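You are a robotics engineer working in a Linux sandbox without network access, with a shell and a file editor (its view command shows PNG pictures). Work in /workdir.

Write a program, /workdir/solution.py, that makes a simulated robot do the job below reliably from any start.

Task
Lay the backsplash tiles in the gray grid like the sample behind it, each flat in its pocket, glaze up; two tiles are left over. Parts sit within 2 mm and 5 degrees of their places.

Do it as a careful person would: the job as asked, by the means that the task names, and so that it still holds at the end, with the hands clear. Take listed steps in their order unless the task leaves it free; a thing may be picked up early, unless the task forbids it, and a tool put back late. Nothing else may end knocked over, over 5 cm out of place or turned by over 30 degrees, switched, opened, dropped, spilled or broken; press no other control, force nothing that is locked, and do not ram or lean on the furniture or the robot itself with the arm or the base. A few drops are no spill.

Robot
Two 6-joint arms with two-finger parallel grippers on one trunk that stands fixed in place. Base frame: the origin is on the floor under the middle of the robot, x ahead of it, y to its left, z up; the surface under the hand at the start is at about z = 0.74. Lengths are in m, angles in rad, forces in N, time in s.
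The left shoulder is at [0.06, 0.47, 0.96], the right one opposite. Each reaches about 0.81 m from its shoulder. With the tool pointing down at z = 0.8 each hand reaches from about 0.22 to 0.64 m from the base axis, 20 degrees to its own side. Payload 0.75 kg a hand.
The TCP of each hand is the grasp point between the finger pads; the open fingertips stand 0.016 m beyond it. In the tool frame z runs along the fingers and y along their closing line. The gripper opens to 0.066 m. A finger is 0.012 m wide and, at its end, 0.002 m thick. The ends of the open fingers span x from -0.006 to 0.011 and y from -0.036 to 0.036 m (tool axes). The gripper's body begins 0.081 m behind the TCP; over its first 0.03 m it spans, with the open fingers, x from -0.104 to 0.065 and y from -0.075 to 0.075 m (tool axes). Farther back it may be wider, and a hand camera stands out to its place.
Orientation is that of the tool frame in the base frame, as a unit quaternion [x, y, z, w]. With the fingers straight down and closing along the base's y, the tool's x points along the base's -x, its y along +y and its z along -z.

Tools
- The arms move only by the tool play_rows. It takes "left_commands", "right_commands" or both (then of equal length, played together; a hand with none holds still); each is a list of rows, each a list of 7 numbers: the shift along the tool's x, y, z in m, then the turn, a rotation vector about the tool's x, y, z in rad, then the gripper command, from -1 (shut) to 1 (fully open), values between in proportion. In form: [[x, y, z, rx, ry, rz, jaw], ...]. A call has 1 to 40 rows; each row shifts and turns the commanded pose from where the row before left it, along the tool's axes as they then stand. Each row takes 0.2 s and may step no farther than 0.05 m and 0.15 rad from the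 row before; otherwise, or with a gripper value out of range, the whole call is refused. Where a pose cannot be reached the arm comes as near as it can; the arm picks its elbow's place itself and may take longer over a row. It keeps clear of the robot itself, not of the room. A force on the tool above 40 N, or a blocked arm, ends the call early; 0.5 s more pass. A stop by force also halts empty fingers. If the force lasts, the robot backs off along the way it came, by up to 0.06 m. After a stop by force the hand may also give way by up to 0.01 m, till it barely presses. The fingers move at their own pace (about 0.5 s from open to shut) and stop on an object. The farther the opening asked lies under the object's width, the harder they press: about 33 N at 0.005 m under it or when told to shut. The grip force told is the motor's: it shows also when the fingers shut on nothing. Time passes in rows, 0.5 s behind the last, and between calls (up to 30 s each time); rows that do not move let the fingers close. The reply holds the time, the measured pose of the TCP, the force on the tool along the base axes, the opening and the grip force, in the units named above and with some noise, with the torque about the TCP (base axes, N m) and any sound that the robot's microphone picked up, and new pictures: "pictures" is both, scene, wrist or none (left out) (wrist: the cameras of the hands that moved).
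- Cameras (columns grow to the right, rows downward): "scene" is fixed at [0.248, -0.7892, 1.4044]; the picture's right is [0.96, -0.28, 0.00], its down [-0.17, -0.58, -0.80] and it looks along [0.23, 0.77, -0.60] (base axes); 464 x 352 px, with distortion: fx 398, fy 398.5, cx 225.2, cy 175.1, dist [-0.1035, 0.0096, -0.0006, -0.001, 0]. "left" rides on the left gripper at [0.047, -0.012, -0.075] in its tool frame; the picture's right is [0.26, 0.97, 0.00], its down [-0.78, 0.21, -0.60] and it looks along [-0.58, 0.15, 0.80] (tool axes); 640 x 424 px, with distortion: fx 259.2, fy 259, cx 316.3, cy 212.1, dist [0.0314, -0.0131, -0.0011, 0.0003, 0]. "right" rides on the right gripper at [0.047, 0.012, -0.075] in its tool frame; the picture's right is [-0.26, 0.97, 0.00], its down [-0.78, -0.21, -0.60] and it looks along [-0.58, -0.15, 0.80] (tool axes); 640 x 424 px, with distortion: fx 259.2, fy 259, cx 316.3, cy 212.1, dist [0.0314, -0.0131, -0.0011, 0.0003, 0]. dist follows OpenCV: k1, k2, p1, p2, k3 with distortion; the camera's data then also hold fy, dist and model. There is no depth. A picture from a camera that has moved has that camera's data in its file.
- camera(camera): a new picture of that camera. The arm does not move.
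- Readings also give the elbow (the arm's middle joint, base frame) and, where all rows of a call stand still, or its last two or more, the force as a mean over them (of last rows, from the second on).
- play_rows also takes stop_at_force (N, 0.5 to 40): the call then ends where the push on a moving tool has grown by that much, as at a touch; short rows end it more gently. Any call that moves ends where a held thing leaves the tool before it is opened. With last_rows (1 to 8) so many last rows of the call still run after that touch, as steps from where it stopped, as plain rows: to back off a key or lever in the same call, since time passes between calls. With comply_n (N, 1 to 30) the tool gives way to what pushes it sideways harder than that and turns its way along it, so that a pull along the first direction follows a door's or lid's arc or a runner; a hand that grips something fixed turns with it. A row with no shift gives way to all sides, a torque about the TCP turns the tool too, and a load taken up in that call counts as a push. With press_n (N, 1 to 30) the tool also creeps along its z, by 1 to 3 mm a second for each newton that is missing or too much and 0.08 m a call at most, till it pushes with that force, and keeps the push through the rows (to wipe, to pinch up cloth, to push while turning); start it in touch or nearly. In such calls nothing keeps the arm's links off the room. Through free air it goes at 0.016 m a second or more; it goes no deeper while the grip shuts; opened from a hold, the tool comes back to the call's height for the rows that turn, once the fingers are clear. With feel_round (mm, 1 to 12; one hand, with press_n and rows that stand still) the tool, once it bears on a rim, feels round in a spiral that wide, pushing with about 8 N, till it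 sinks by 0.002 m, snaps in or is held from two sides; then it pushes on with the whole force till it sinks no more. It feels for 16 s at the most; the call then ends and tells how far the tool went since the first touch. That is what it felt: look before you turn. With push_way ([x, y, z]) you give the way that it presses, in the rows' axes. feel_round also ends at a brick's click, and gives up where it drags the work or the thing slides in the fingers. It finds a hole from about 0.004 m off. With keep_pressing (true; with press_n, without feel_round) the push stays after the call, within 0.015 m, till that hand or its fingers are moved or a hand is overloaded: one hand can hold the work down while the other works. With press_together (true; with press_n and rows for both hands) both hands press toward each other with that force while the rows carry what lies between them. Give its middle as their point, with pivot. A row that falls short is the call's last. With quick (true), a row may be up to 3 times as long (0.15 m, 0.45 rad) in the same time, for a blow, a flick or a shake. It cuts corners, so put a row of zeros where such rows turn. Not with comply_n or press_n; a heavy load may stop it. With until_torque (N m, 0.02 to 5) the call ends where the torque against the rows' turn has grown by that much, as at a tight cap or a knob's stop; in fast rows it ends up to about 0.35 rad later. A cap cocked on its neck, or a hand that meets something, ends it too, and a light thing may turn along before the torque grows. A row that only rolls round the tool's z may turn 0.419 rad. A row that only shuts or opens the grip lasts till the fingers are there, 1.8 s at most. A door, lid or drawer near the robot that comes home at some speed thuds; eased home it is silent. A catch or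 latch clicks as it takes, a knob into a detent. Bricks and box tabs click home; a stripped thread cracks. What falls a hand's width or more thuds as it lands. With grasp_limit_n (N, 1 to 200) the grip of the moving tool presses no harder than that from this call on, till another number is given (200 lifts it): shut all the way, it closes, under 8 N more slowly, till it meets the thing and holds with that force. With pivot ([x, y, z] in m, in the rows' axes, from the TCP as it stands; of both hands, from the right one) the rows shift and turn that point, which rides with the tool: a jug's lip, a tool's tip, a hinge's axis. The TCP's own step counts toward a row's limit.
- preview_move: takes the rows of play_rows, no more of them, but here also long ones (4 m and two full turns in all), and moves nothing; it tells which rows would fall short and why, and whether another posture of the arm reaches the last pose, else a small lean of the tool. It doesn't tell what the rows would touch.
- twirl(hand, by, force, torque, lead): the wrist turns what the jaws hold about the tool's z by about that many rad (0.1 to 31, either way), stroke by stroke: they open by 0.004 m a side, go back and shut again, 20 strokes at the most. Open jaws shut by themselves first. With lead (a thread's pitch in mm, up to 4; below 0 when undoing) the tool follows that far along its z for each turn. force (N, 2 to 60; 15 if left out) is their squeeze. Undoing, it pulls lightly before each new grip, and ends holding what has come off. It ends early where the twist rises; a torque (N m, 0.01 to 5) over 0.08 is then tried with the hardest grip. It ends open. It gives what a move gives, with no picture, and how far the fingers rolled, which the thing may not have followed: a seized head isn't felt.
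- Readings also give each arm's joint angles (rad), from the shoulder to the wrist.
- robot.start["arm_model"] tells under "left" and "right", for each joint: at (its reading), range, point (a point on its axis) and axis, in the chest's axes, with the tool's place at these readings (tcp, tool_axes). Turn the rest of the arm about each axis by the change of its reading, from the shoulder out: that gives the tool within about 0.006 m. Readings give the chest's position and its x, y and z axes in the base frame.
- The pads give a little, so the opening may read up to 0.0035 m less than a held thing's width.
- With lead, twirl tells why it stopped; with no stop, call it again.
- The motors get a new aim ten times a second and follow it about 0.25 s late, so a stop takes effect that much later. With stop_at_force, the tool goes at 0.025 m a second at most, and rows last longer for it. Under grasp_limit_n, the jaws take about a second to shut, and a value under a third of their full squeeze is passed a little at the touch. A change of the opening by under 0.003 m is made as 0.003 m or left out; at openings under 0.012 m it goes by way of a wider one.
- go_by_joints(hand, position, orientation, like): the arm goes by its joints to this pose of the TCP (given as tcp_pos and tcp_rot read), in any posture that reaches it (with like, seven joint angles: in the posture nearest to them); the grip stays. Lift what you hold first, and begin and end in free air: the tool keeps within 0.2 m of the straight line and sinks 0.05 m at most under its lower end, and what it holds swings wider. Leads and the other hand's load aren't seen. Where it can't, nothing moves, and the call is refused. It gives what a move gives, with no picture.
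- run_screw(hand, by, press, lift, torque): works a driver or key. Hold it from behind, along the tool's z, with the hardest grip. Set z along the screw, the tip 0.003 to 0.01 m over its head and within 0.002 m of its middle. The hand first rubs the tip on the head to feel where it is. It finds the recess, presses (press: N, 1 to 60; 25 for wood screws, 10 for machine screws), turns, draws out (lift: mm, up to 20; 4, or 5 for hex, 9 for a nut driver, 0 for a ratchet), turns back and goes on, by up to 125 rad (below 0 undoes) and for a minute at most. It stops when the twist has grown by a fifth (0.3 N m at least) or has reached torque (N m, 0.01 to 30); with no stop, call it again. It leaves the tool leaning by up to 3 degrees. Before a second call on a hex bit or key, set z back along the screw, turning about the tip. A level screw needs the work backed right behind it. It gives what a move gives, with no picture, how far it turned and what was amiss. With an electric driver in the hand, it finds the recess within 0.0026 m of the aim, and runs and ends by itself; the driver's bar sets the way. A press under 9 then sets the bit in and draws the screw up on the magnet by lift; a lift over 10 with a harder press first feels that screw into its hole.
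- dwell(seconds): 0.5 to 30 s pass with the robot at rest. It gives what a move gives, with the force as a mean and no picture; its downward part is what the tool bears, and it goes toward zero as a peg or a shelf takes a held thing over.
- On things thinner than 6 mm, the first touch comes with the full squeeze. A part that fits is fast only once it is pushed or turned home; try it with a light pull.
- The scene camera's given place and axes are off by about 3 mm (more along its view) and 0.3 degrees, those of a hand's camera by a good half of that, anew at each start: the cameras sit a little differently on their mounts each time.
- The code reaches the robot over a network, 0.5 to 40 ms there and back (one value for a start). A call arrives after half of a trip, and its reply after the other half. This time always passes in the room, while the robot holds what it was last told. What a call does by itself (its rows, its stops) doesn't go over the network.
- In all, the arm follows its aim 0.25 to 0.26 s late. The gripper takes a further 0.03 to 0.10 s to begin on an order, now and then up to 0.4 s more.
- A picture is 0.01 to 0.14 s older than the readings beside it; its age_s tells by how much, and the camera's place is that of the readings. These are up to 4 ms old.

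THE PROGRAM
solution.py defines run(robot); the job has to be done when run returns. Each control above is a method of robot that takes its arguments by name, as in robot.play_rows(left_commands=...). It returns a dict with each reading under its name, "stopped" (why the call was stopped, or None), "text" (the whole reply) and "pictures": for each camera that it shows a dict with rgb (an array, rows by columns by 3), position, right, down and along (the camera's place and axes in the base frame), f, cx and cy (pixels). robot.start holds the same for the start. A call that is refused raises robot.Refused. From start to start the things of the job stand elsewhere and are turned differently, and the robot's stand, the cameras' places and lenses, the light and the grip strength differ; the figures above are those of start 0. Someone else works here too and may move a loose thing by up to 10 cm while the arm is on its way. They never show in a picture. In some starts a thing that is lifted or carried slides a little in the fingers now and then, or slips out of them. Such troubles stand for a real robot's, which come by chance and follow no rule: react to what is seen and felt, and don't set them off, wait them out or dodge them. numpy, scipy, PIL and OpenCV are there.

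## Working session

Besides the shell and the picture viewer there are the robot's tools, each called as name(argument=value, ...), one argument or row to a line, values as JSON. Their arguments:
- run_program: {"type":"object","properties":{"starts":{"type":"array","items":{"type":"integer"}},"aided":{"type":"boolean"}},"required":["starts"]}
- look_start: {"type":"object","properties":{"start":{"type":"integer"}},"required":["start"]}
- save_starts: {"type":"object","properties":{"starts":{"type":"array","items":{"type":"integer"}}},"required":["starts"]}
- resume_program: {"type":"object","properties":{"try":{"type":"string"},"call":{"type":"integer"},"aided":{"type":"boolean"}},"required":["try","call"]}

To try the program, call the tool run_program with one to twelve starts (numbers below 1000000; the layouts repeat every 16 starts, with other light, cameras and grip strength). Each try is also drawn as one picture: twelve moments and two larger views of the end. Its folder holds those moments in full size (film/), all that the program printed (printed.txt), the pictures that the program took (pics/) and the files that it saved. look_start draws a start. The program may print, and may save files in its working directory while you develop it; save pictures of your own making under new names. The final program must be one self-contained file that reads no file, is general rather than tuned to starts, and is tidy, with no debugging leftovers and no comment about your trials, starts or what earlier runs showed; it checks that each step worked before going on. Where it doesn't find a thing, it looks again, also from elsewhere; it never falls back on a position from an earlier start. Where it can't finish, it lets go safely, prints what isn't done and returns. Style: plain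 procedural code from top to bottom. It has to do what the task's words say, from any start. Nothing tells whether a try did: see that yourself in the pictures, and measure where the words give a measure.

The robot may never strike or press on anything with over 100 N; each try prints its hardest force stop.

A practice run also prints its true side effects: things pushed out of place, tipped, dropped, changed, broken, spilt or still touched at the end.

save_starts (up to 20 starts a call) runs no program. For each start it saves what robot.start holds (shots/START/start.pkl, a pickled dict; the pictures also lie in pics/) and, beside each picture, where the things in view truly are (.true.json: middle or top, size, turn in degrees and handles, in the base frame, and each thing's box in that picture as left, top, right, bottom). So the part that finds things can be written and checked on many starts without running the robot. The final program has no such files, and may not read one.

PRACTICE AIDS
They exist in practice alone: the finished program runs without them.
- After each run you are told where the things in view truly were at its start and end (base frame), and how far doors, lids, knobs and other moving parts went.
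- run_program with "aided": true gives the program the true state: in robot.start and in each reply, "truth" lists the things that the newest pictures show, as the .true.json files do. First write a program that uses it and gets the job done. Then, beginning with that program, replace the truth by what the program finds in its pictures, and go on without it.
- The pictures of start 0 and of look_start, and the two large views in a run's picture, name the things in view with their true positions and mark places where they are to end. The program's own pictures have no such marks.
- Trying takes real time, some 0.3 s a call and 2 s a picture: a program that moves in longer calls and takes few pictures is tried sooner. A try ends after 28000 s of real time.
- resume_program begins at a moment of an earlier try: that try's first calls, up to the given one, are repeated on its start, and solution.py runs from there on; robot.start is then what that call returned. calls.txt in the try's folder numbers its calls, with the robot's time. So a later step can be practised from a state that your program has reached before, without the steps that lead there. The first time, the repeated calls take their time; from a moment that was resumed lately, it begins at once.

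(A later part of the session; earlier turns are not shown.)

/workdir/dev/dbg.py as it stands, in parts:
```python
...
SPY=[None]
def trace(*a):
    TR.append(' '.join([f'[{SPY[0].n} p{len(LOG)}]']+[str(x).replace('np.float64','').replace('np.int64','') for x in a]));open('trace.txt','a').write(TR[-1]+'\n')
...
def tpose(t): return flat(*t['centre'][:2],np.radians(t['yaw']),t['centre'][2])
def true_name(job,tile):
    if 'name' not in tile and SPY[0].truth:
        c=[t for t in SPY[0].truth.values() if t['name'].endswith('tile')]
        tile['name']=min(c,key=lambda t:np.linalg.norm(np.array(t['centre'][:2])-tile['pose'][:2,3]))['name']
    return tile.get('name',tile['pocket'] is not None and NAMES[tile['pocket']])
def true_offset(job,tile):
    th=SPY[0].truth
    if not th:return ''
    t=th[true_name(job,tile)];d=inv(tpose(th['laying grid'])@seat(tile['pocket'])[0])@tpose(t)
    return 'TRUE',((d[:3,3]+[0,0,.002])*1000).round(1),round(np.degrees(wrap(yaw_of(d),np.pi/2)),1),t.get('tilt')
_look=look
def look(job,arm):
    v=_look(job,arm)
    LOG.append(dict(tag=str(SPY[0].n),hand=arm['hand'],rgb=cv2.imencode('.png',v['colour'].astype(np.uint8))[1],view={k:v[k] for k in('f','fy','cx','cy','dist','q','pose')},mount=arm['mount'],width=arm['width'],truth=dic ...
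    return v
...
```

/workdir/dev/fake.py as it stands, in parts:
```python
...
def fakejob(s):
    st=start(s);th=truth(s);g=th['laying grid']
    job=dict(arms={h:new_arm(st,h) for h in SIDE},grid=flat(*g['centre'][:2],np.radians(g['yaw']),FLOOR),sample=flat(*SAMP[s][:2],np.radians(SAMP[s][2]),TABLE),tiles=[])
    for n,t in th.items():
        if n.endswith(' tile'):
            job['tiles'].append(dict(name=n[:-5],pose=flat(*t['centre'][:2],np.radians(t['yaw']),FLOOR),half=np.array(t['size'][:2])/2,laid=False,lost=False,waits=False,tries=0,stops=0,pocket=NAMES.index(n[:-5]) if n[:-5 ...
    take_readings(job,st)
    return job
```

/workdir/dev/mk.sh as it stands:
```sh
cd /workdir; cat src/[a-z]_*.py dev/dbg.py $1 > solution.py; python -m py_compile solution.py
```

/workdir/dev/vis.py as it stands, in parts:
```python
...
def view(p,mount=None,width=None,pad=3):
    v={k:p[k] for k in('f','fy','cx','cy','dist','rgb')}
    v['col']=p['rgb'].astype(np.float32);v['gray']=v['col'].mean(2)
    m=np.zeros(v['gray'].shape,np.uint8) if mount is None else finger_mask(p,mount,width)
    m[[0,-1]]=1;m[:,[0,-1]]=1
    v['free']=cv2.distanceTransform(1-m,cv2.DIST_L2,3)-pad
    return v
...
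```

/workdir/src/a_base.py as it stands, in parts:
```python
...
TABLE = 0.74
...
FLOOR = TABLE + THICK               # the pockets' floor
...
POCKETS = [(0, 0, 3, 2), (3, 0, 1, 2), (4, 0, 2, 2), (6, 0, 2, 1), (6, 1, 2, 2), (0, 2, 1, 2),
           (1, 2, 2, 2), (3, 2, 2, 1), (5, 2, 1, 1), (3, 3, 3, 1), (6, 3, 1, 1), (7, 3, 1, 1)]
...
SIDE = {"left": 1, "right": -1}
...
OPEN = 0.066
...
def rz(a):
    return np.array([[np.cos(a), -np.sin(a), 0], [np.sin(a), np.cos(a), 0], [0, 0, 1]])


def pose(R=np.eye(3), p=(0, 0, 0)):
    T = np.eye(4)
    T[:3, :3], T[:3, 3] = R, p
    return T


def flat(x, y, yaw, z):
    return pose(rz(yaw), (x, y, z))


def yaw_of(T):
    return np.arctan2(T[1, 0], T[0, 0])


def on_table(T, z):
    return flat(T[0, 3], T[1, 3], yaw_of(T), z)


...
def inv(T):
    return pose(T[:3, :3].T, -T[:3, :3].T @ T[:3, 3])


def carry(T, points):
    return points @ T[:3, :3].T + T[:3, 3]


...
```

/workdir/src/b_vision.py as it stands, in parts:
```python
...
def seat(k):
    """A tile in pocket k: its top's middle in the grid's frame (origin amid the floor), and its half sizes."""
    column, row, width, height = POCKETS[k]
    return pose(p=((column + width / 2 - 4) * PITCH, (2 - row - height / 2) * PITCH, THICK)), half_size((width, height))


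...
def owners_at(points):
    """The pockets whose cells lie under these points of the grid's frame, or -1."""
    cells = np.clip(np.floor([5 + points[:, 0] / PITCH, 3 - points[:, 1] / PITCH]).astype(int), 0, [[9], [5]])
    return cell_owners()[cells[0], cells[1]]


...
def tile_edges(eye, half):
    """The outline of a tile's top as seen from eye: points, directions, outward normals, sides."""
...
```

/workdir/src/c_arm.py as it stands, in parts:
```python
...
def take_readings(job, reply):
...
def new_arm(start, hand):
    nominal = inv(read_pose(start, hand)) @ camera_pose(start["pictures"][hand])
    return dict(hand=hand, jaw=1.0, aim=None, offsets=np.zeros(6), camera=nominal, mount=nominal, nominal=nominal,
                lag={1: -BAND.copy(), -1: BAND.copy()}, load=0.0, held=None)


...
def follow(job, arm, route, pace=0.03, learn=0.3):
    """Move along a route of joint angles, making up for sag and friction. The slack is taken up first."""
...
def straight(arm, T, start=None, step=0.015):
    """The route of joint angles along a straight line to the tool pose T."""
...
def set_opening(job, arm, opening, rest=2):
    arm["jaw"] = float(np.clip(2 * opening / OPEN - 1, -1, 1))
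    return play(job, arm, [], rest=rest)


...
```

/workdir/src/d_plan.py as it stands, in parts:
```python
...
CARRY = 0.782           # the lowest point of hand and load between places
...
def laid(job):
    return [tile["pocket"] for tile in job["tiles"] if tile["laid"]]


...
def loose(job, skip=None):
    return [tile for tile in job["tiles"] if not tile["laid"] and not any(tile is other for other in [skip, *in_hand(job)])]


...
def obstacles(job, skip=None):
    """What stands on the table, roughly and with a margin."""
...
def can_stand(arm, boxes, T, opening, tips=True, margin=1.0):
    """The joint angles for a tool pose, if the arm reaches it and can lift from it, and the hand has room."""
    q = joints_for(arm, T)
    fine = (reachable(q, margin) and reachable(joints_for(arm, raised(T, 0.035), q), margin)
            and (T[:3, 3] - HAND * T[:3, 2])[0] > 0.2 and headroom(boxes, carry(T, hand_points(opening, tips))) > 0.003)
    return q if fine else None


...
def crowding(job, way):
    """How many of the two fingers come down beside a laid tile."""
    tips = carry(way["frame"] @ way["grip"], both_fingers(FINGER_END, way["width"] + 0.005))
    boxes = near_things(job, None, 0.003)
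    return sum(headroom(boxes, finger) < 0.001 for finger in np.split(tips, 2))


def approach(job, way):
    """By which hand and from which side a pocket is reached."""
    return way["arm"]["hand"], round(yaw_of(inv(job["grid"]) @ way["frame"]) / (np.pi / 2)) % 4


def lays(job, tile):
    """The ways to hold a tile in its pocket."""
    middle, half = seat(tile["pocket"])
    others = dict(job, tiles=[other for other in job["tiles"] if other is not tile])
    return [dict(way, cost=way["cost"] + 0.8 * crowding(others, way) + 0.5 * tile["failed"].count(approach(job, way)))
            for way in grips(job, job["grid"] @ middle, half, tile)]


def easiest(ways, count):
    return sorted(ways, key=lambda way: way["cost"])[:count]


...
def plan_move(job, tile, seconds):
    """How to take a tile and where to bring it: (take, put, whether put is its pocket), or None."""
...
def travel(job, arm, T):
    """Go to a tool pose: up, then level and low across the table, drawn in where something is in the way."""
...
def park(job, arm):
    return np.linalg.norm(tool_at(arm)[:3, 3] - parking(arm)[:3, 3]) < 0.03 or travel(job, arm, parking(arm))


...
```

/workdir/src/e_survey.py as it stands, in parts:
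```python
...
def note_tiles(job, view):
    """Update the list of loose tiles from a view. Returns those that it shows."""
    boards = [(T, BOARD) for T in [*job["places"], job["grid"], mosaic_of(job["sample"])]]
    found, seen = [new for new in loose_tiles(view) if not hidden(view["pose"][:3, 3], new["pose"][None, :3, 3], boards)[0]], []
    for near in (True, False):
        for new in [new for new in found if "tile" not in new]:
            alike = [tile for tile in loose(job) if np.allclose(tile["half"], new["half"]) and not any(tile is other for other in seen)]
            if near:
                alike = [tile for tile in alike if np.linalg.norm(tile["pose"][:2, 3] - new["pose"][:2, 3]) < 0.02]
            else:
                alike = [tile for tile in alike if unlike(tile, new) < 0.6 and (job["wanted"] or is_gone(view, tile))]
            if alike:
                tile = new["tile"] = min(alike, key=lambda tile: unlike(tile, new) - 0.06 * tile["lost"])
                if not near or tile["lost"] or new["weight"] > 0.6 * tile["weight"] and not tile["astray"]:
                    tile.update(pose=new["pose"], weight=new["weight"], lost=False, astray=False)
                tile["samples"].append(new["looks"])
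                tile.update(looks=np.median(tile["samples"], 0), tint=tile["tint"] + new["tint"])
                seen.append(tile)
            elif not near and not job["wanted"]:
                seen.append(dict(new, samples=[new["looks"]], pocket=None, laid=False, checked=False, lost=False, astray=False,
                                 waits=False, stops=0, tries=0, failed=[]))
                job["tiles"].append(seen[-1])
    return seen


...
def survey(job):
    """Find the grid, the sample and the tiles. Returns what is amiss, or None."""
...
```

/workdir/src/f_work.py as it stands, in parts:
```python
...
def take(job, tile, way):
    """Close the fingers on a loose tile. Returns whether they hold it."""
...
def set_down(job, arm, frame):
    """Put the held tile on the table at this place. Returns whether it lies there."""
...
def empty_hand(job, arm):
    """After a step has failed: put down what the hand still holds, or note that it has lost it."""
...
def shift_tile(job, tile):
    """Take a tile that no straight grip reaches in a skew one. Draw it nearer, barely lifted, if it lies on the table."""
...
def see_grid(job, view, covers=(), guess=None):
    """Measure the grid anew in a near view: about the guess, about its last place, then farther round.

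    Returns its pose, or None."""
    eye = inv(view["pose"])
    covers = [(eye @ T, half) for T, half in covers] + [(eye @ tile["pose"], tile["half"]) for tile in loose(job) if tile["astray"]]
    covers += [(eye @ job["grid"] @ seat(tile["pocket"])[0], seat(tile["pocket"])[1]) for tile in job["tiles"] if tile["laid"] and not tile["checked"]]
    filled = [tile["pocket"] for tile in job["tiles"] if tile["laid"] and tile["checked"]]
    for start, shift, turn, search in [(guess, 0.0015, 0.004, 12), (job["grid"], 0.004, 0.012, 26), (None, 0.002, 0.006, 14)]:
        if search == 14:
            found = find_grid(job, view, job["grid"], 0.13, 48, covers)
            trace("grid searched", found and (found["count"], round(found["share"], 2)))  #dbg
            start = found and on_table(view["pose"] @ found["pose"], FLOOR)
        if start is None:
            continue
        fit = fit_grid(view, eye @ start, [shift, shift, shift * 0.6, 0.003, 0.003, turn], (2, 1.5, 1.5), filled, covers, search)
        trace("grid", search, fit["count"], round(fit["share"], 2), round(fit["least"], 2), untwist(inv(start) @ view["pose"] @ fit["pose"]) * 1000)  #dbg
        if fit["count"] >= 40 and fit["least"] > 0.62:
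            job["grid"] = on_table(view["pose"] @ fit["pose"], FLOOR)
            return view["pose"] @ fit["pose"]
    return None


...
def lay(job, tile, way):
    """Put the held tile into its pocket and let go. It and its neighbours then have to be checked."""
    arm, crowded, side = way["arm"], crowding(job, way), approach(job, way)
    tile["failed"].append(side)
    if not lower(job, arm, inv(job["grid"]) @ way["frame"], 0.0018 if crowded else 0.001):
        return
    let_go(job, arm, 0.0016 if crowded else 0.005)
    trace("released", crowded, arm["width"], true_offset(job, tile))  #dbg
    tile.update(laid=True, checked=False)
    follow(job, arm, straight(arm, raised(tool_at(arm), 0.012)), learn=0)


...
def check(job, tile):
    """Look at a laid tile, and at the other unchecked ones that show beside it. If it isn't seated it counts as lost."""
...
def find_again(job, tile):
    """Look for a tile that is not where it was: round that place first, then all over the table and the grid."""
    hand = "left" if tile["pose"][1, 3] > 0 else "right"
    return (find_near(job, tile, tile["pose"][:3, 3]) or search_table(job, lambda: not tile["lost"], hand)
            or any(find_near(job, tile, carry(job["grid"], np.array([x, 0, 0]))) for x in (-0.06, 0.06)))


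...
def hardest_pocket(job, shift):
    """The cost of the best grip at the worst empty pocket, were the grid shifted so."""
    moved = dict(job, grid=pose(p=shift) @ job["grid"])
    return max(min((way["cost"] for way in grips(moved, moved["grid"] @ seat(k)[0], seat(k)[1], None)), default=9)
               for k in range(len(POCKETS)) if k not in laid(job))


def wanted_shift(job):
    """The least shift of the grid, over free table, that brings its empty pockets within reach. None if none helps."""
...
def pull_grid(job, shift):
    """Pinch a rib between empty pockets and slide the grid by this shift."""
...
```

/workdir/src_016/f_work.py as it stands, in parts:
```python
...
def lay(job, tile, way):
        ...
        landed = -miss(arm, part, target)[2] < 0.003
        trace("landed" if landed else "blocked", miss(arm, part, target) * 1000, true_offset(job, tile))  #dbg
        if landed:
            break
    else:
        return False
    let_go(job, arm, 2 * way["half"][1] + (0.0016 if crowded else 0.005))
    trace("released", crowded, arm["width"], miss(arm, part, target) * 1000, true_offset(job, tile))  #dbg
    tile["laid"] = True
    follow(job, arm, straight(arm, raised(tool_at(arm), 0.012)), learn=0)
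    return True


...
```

```bash
cd /workdir; python - <<'EOF'
def sub(path, old, new, count=1):
    s=open(path).read(); assert s.count(old)>=1,(path,old); assert count!=1 or s.count(old)==1,(path,old,s.count(old)); open(path,'w').write(s.replace(old,new))
sub('src/f_work.py','''    eye = inv(view["pose"])
    covers = [(eye @ T, half) for T, half in covers] + [(eye @ tile["pose"], tile["half"]) for tile in loose(job) if tile["astray"]]
    covers += [(eye @ job["grid"] @ seat(tile["pocket"])[0], seat(tile["pocket"])[1]) for tile in job["tiles"] if tile["laid"] and not tile["checked"]]
    filled = [tile["pocket"] for tile in job["tiles"] if tile["laid"] and tile["checked"]]
''','''    eye = inv(view["pose"])
    covers = [(eye @ T, half) for T, half in [*covers, *((tile["pose"], tile["half"]) for tile in loose(job))]]
''')
sub('src/f_work.py','(2, 1.5, 1.5), filled, covers, search)','(2, 1.5, 1.5), laid(job), covers, search)')
sub('src/f_work.py','''    """Put the held tile into its pocket and let go. It and its neighbours then have to be checked."""
    arm, crowded, side = way["arm"], crowding(job, way), approach(job, way)
    tile["failed"].append(side)
''','''    """Put the held tile into its pocket and let go."""
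    arm, crowded = way["arm"], crowding(job, way)
    tile["approaches"].append(approach(job, way))
''')
sub('src/f_work.py','''    tile.update(laid=True, checked=False)
''','''    tile["laid"] = True
''')
sub('src/d_plan.py','tile["failed"]','tile["approaches"]')
sub('src/e_survey.py','failed=[]','approaches=[]')
sub('dev/dbg.py','_look=look','''def true_pose(job,tile):
    th=SPY[0].truth
    if not th:return ''
    t=th[true_name(job,tile)];d=inv(on_table(tpose(th['laying grid']),FLOOR))@tpose(t)
    return 'TRUE',((d[:3,3]+[0,0,.006])*1000).round(1),round(yaw_of(d)*1000),t.get('tilt')
_look=look''')
sub('dev/dbg.py',"tiles=[{k:t[k] for k in('pose','half','pocket','laid','looks','shade')} for t in job['tiles']]","tiles=[{k:t.get(k) for k in('pose','half','pocket','laid','looks','shade','lost','astray','checked','name')} for t in job['tiles']]")
sub('dev/dbg.py',"fn=__import__('sys')._getframe(1).f_code.co_name","fn=[__import__('sys')._getframe(i).f_code.co_name for i in (1,2,3)]")
EOF
cat > src/g_run.py <<'EOF'


# ---------------------------------------------------------------- the job
TRIES = 12              # steps that one tile is given


def distrust(job, frame, half):
    """Mark the laid tiles round a place as unchecked, since the fingers or a tile may have touched them."""
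    round_about = owners_at(carry(inv(job["grid"]) @ frame, tile_edges(np.ones(3), half + 0.012)[0]))
    for tile in job["wanted"]:
        tile["checked"] = tile["checked"] and tile["pocket"] not in round_about


def advance(job, tile):
    """Do the next step that brings this tile toward its pocket."""
    if tile["lost"] and not find_again(job, tile):
        tile["tries"] += 3
        return
    if tile["laid"]:
        return
    seconds = lays(job, tile)
    if not seconds:
        shift = wanted_shift(job)
        if shift is not None:
            pull_grid(job, shift)
        return
    plan = plan_move(job, tile, seconds)
    trace("=====", true_name(job, tile), tile["astray"], plan and (plan[0]["arm"]["hand"], plan[0]["half"], round(plan[0]["hemmed"], 1), round(plan[0]["cost"], 1), round(plan[1]["cost"], 1), plan[2]))  #dbg
    if not (tile["waits"] or tile["astray"]) and (plan is None or plan[0]["hemmed"]):
        tile["waits"] = True
        return
    distrust(job, tile["pose"], tile["half"])
    if plan is None:
        shift_tile(job, tile)
        return
    first, second, direct = plan
    if take(job, tile, first):
        if direct:
            distrust(job, second["frame"], second["half"])
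            lay(job, tile, second)
        else:
            set_down(job, first["arm"], second["frame"])
    empty_hand(job, first["arm"])


def urgency(tile):
    """Checks and strays come first, then the inner pockets, while the fingers have room round them."""
    column, row, width, height = POCKETS[tile["pocket"]]
    outer = (column == 0) + (row == 0) + (column + width == 8) + (row + height == 4)
    return not tile["laid"], not (tile["lost"] or tile["astray"]), tile["waits"], tile["tries"] // 4, outer, width * height


def lay_tiles(job):
    """Work till each tile has been seen seated in its pocket or has used up its steps."""
    while True:
        left = [tile for tile in job["wanted"] if not tile["checked"] and (tile["laid"] or tile["tries"] < TRIES)]
        if not left:
            return
        tile = min(left, key=urgency)
        if tile["laid"]:
            check(job, tile)
        else:
            tile["tries"] += 1
            advance(job, tile)
            if tile["laid"] and not tile["checked"]:
                check(job, tile)


def run(robot):
    job = dict(robot=robot, arms={hand: new_arm(robot.start, hand) for hand in SIDE}, sightings=[], places=[], views=[],
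               grid=flat(0.48, 0, 0, FLOOR), sample=flat(0.68, -0.05, -np.pi / 2, TABLE), glazes={}, tiles=[], wanted=[])
    take_readings(job, robot.start)
    amiss = survey(job)
    if amiss:
        print("No tile is laid, since", amiss)
    else:
        shift = wanted_shift(job)
        if shift is not None:
            pull_grid(job, shift)
        lay_tiles(job)
        for tile in job["wanted"]:
            tile["checked"] = False
        lay_tiles(job)
    for arm in job["arms"].values():
        park(job, arm)
    for k, (column, row, _, _) in enumerate(POCKETS):
        if not amiss and k not in laid(job):
            print(f"Not done: the pocket that begins in row {row + 1}, column {column + 1} of the grid has no tile seated in it.")
    if len(laid(job)) == len(POCKETS):
        print("All", len(POCKETS), "tiles are laid and were seen flat in their pockets.")
EOF
cat > dev/drop.py <<'EOF'

# practice of the recovery: tiles are dropped or mislaid on purpose
import random
RND=random.Random()
DONE=set()
P_DROP,P_MIS=0.5,0.3
_lower=lower
def lower(job,arm,in_grid,rest):
    tile=arm['held']['tile'];r=RND.random()
    if tile['pocket'] in DONE or r>P_DROP+P_MIS:
        DONE.add(tile['pocket']);return _lower(job,arm,in_grid,rest)
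    DONE.add(tile['pocket']);part=arm['held']['part']
    if r<P_DROP:
        for _ in range(50):
            B=pose(p=(RND.uniform(-.09,.03),RND.uniform(-.09,.09),CARRY-FLOOR))@job['grid']@in_grid@pose(rz(RND.uniform(-.5,.5)))@inv(part)
            a=RND.uniform(0,6.28);A=pose(p=(.05*np.cos(a),.05*np.sin(a),0))@B
            if all(can_stand(arm,obstacles(job),T,OPEN) is not None for T in(A,B)):break
        else:return _lower(job,arm,in_grid,rest)
        if not travel(job,arm,A):return False
        arm['jaw']=float(np.clip(2*(2*arm['held']['half'][1]+.004)/OPEN-1,-1,1))
        follow(job,arm,straight(arm,B,step=.03),.04,learn=0);set_opening(job,arm,0,rest=3);look(job,arm)
        trace('DROPPED',true_name(job,tile),true_pose(job,tile))
        return False
    a=RND.uniform(0,6.28);d=RND.uniform(.0022,.0032)
    off=pose(rz(RND.uniform(-1,1)*.001/arm['held']['half'].max()),(d*np.cos(a),d*np.sin(a),.0035))
    ok=_lower(job,arm,in_grid@off,rest)
    trace('MISLAID',ok,true_name(job,tile),true_offset(job,tile))
    return ok
EOF
sed -i "s/lost=False,waits=False/lost=False,astray=False,checked=False,approaches=[],waits=False/" dev/fake.py
cat > dev/t24.py <<'EOF'
from fake import *
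np.set_printoptions(precision=2,suppress=True,linewidth=200)
for s in range(16):
    job=fakejob(s);t0=time.time()
    h0=hardest_pocket(job,np.zeros(3));sh=wanted_shift(job)
    if sh is not None: job['grid']=pose(p=sh)@job['grid']
    h1=hardest_pocket(job,np.zeros(3));t1=time.time()
    out=[]
    for t in sorted([t for t in job['tiles'] if t['pocket'] is not None],key=urgency):
        sec=lays(job,t);p=plan_move(job,t,sec) if sec else None
        if p is None: out.append(f"{t['pocket']}:NONE")
        else:
            b=p[1] if p[2] else easiest(sec,1)[0]
            out.append(f"{t['pocket']}:{'D' if p[2] else 'S'}{b['q'][2]:.1f}c{crowding(dict(job,tiles=[o for o in job['tiles'] if o is not t]),b)}"+(f"h{p[0]['hemmed']:.1f}" if p[0]['hemmed'] else ''))
        t['laid']=True
    print(s,round(h0,1),None if sh is None else sh[:2]*100,round(h1,1),round(t1-t0,1),round(time.time()-t1,1),' '.join(out))
EOF
cd dev; python t24.py
```

```text
0 4.0 [-2.26  2.26] 1.0 5.6 2.8 8:S1.2c0 7:D0.8c0 10:D1.5c0 1:S0.7c0 9:NONE 2:D1.0c1 4:S1.2c0 6:D0.8c0 11:S1.6c1 3:D1.2c1 5:S1.2c0 0:S0.7c1
1 1.0 None 1.0 1.3 2.3 8:D0.9c0 7:D1.0c0 10:D1.3c0 1:D1.0c0 9:NONE 2:D0.7c1 4:S1.1c0 6:S1.3c0 11:D0.7c1 3:D1.0c1 5:S1.4c0 0:S1.0c1
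2 0.4 None 0.4 1.7 2.4 8:D1.4c0 7:D0.7c0 10:D1.2c0 1:D0.9c1 9:D1.4c1 2:D0.8c1 4:S1.1c1 6:D1.4c0 11:S1.3c1 3:D0.9c1 5:D1.4c0 0:D1.0c1
3 0.1 None 0.1 1.9 2.7 8:S1.8c0 7:S1.6c0 10:D1.3c0 1:S1.4c0 9:D1.8c1 2:D1.6c1 4:D1.9c0 6:D1.5c0 11:S2.0c1 3:D1.7c1 5:D1.3c0 0:D1.2c1
4 9 [-3.89 -1.57] 2.6 7.4 2.5 8:D1.6c0 7:S1.2c0 10:D1.7c0 1:S1.1c0 9:D1.4c1 2:D1.2c1 4:S1.3c0 6:D1.0c0 11:S1.7c1 3:D1.3c1 5:D0.8c0 0:D0.7c1
5 0.4 None 0.4 2.3 12.1 8:D1.0c0 7:D1.2c0 10:D1.4c0 1:D1.4c0 9:D1.4c1 2:D1.2c1 4:D0.8c1 6:D1.0c0 11:S1.3c1 3:D0.9c1 5:D1.1c0 0:D1.0c1
6 0.6 None 0.6 1.6 2.3 8:S1.6c0 7:D0.7c1 10:D1.7c0 1:S0.8c0 9:D1.5c1 2:D1.5c1 4:S1.7c0 6:D1.1c0 11:S1.9c1 3:D1.5c1 5:D0.8c0 0:D0.8c1
7 3.7 [-1.85  0.75] 1.3 3.0 2.3 8:D0.7c0 7:D0.9c0 10:D1.3c0 1:D0.7c1 9:D1.0c1 2:S0.7c1 4:S1.1c1 6:S1.2c0 11:S1.4c1 3:D0.9c1 5:S1.4c0 0:S1.0c1
8 1.6 None 1.6 1.0 2.3 8:S1.1c0 7:D0.7c0 10:D1.2c0 1:D0.8c1 9:NONE 2:S0.9c1 4:S1.0c1 6:D1.3c1 11:S1.1c1 3:D0.8c1 5:D0.6c0 0:S1.1c1
9 0.4 None 0.4 1.9 2.9 8:S1.6c0 7:D0.7c0 10:D1.7c0 1:S1.1c0 9:D1.6c1 2:D1.4c1 4:S1.7c0 6:D1.2c0 11:S1.9c1 3:D1.5c1 5:D1.0c0 0:D1.0c1
10 9 [-3.89  1.57] 2.2 8.3 4.5 8:S0.9c0 7:D0.8c1 10:D0.9c0 1:D1.0c0 9:NONE 2:D0.8c1 4:S0.7c1 6:D1.4c0 11:S0.7c1 3:S0.7c1 5:D1.5c0 0:D1.1c1
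11 0.3 None 0.3 1.9 2.3 8:D0.9c0 7:D1.0c0 10:D1.5c0 1:D1.0c0 9:NONE 2:D0.7c1 4:S1.6c0 6:D1.1c0 11:D0.7c1 3:D1.5c1 5:D0.7c0 0:D0.7c1
12 1.1 None 1.1 1.5 2.7 8:D0.7c0 7:D1.1c0 10:D1.4c0 1:D0.7c0 9:NONE 2:S0.9c1 4:S1.2c0 6:D0.7c0 11:S1.5c1 3:D1.1c1 5:S1.4c0 0:S1.0c1
13 0.3 None 0.3 1.6 9.2 8:D1.0c0 7:D1.1c0 10:D1.5c0 1:D1.2c0 9:D1.2c1 2:D1.1c1 4:D1.0c1 6:D0.8c0 11:D1.2c1 3:D1.4c1 5:S1.4c0 0:S1.0c1
14 9 [-2.97 -2.97] 1.7 5.7 3.1 8:S1.1c0 7:S1.0c1 10:D1.4c0 1:S0.7c0 9:NONE 2:S0.8c1 4:S1.2c1 6:D0.7c1 11:S1.4c1 3:D1.0c1 5:S1.1c0 0:S0.7c1h1.0
15 1.8 None 1.8 1.3 3.0 8:S0.9c0 7:D0.7c0 10:D1.2c0 1:D0.7c0 9:D1.0c1 2:D0.7c1 4:S1.0c0 6:S1.0c0 11:S1.4c1 3:D0.9c1 5:S1.2c0 0:S0.7c1
```

```bash
cd /workdir; sh dev/mk.sh dev/drop.py
```

```text
(no output)
```

run_program(
  starts=[3,9,13],
  aided=true,
)

```text
start 3: the program ran to its end; ended at 2708 s after 1510 calls; force stops 0; side effects: none; picture: runs/019_start3/film.png
truly, at the start (base frame, m): laying grid middle [0.443, -0.105, 0.748], turned -96.0 degrees; large cream tile middle [0.44, -0.289, 0.746], turned -10.0 degrees; short brown tile middle [0.446, 0.244, 0.746], turned -50.0 degrees; square teal tile middle [0.438, 0.087, 0.746], turned -57.0 degrees; short black tile middle [0.541, -0.292, 0.746], turned -83.0 degrees; square white tile middle [0.585, 0.002, 0.746], turned -123.0 degrees; short white tile middle [0.525, -0.408, 0.746], turned -146.0 degrees; square black tile middle [0.632, -0.302, 0.746], turned 173.0 degrees; short teal tile middle [0.532, 0.109, 0.746], turned 14.0 degrees; small yellow tile middle [0.344, 0.169, 0.746], turned 3.0 degrees; long brown tile middle [0.599, -0.414, 0.746], turned -104.0 degrees; small teal tile middle [0.343, -0.29, 0.746], turned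 -52.0 degrees; small cream tile middle [0.505, 0.219, 0.746], turned -91.0 degrees; mosaic sample middle [0.715, -0.093, 0.817], turned -88.0 degrees
truly, at the end (base frame, m): laying grid middle [0.445, -0.103, 0.748], turned -95.0 degrees; large cream tile middle [0.479, -0.037, 0.758], turned -95.0 degrees; short brown tile middle [0.474, -0.092, 0.758], turned -5.0 degrees; square teal tile middle [0.47, -0.133, 0.758], turned -95.0 degrees; short black tile middle [0.479, -0.191, 0.758], turned -95.0 degrees; square white tile middle [0.438, -0.187, 0.758], turned -95.0 degrees; short white tile middle [0.425, -0.004, 0.758], turned 175.0 degrees; square black tile middle [0.421, -0.046, 0.758], turned 175.0 degrees; short teal tile middle [0.43, -0.102, 0.758], turned -95.0 degrees; small yellow tile middle [0.427, -0.144, 0.758], turned 85.0 degrees; long brown tile middle [0.401, -0.114, 0.758], turned -95.0 degrees; small teal tile middle [0.398, -0.169, 0.758], turned -5.0 degrees; small cream tile middle [0.394, -0.198, 0.758], turned -95.0 degrees; scrap tray middle [0.47, -0.56, 0.751], turned -90.0 degrees; tap handle middle [0.473, -0.71, 0.876], turned -90.0 degrees; small white tile middle [0.59, 0.175, 0.746], turned -90.0 degrees
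The right arm was stopped: stopped in row 6 (right hand): the held thing left the tool; the commanded pose is now the measured one
All 12 tiles are laid and were seen flat in their pockets.
calls 1510 pics 335 real 1657 cpu 268

start 9: the program ran to its end; ended at 4276 s after 2152 calls; force stops 0; side effects: none; picture: runs/019_start9/film.png
truly, at the start (base frame, m): laying grid middle [0.461, -0.065, 0.748], turned -99.0 degrees; large cream tile middle [0.445, -0.261, 0.746], turned 0.0 degrees; short brown tile middle [0.426, 0.292, 0.746], turned 33.0 degrees; square teal tile middle [0.418, 0.125, 0.746], turned -61.0 degrees; short black tile middle [0.567, -0.36, 0.746], turned -64.0 degrees; square white tile middle [0.512, 0.115, 0.746], turned -92.0 degrees; short white tile middle [0.484, -0.389, 0.746], turned -59.0 degrees; square black tile middle [0.56, -0.248, 0.746], turned -84.0 degrees; short teal tile middle [0.522, 0.211, 0.746], turned 2.0 degrees; small yellow tile middle [0.373, 0.212, 0.746], turned -78.0 degrees; long brown tile middle [0.639, -0.303, 0.746], turned -121.0 degrees; small teal tile middle [0.41, -0.353, 0.746], turned -78.0 degrees; small cream tile middle [0.582, 0.282, 0.746], turned -110.0 degrees; mosaic sample middle [0.714, -0.075, 0.817], turned -83.0 degrees; small white tile middle [0.59, 0.225, 0.746], turned -90.0 degrees; square brown tile middle [0.615, 0.14, 0.746], turned -90.0 degrees
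truly, at the end (base frame, m): laying grid middle [0.476, -0.049, 0.748], turned -100.0 degrees; large cream tile middle [0.516, 0.016, 0.758], turned -100.0 degrees; short brown tile middle [0.505, -0.04, 0.758], turned -10.0 degrees; square teal tile middle [0.499, -0.081, 0.758], turned -100.0 degrees; short black tile middle [0.503, -0.139, 0.758], turned -100.0 degrees; square white tile middle [0.461, -0.132, 0.758], turned -100.0 degrees; short white tile middle [0.465, 0.053, 0.758], turned -10.0 degrees; square black tile middle [0.457, 0.011, 0.758], turned -100.0 degrees; short teal tile middle [0.462, -0.047, 0.758], turned -100.0 degrees; small yellow tile middle [0.455, -0.088, 0.758], turned -100.0 degrees; long brown tile middle [0.431, -0.056, 0.758], turned -100.0 degrees; small teal tile middle [0.423, -0.111, 0.758], turned 79.0 degrees; small cream tile middle [0.386, -0.283, 0.752], turned 180.0 degrees; scrap tray middle [0.47, -0.51, 0.751], turned -90.0 degrees; small white tile middle [0.59, 0.225, 0.746], turned -90.0 degrees; square brown tile middle [0.615, 0.14, 0.746], turned -90.0 degrees
The left arm was stopped: stopped in row 13 (left hand): the held thing left the tool; the commanded pose is now the measured one
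Not done: the pocket that begins in row 4, column 8 of the grid has no tile seated in it.
calls 2152 pics 495 real 2365 cpu 396

start 13: the program ran to its end; ended at 2948 s after 1581 calls; force stops 0; side effects: none; picture: runs/019_start13/film.png
truly, at the start (base frame, m): laying grid middle [0.454, 0.038, 0.748], turned -112.0 degrees; large cream tile middle [0.442, -0.157, 0.746], turned 0.0 degrees; short brown tile middle [0.453, 0.401, 0.746], turned -106.0 degrees; square teal tile middle [0.443, 0.24, 0.746], turned -99.0 degrees; short black tile middle [0.598, -0.152, 0.746], turned -105.0 degrees; square white tile middle [0.538, 0.224, 0.746], turned -98.0 degrees; short white tile middle [0.514, -0.222, 0.746], turned 161.0 degrees; square black tile middle [0.534, -0.151, 0.746], turned -98.0 degrees; short teal tile middle [0.531, 0.297, 0.746], turned -2.0 degrees; small yellow tile middle [0.352, 0.217, 0.746], turned -74.0 degrees; long brown tile middle [0.646, -0.263, 0.746], turned -121.0 degrees; small teal tile middle [0.436, -0.25, 0.746], turned -93.0 degrees; small cream tile middle [0.528, 0.384, 0.746], turned -110.0 degrees; small white tile middle [0.59, 0.325, 0.746], turned -90.0 degrees; square brown tile middle [0.615, 0.24, 0.746], turned -90.0 degrees; mosaic sample middle [0.718, 0.009, 0.817], turned -95.0 degrees
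truly, at the end (base frame, m): laying grid middle [0.455, 0.041, 0.748], turned -111.0 degrees; large cream tile middle [0.507, 0.095, 0.758], turned -111.0 degrees; short brown tile middle [0.486, 0.044, 0.758], turned 159.0 degrees; square teal tile middle [0.472, 0.005, 0.758], turned -111.0 degrees; short black tile middle [0.464, -0.053, 0.758], turned -111.0 degrees; square white tile middle [0.425, -0.038, 0.758], turned -111.0 degrees; short white tile middle [0.463, 0.142, 0.758], turned 159.0 degrees; square black tile middle [0.448, 0.103, 0.758], turned -111.0 degrees; short teal tile middle [0.442, 0.046, 0.758], turned 69.0 degrees; small yellow tile middle [0.427, 0.007, 0.758], turned -22.0 degrees; long brown tile middle [0.411, 0.043, 0.758], turned 69.0 degrees; small teal tile middle [0.39, -0.009, 0.758], turned -111.0 degrees; small cream tile middle [0.384, -0.098, 0.752], turned 143.0 degrees; tap handle middle [0.473, -0.56, 0.876], turned -90.0 degrees; faucet bonnet middle [0.473, -0.56, 0.817], turned -90.0 degrees; small white tile middle [0.59, 0.325, 0.746], turned -90.0 degrees
Not done: the pocket that begins in row 4, column 8 of the grid has no tile seated in it.
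calls 1581 pics 333 real 1656 cpu 242
```

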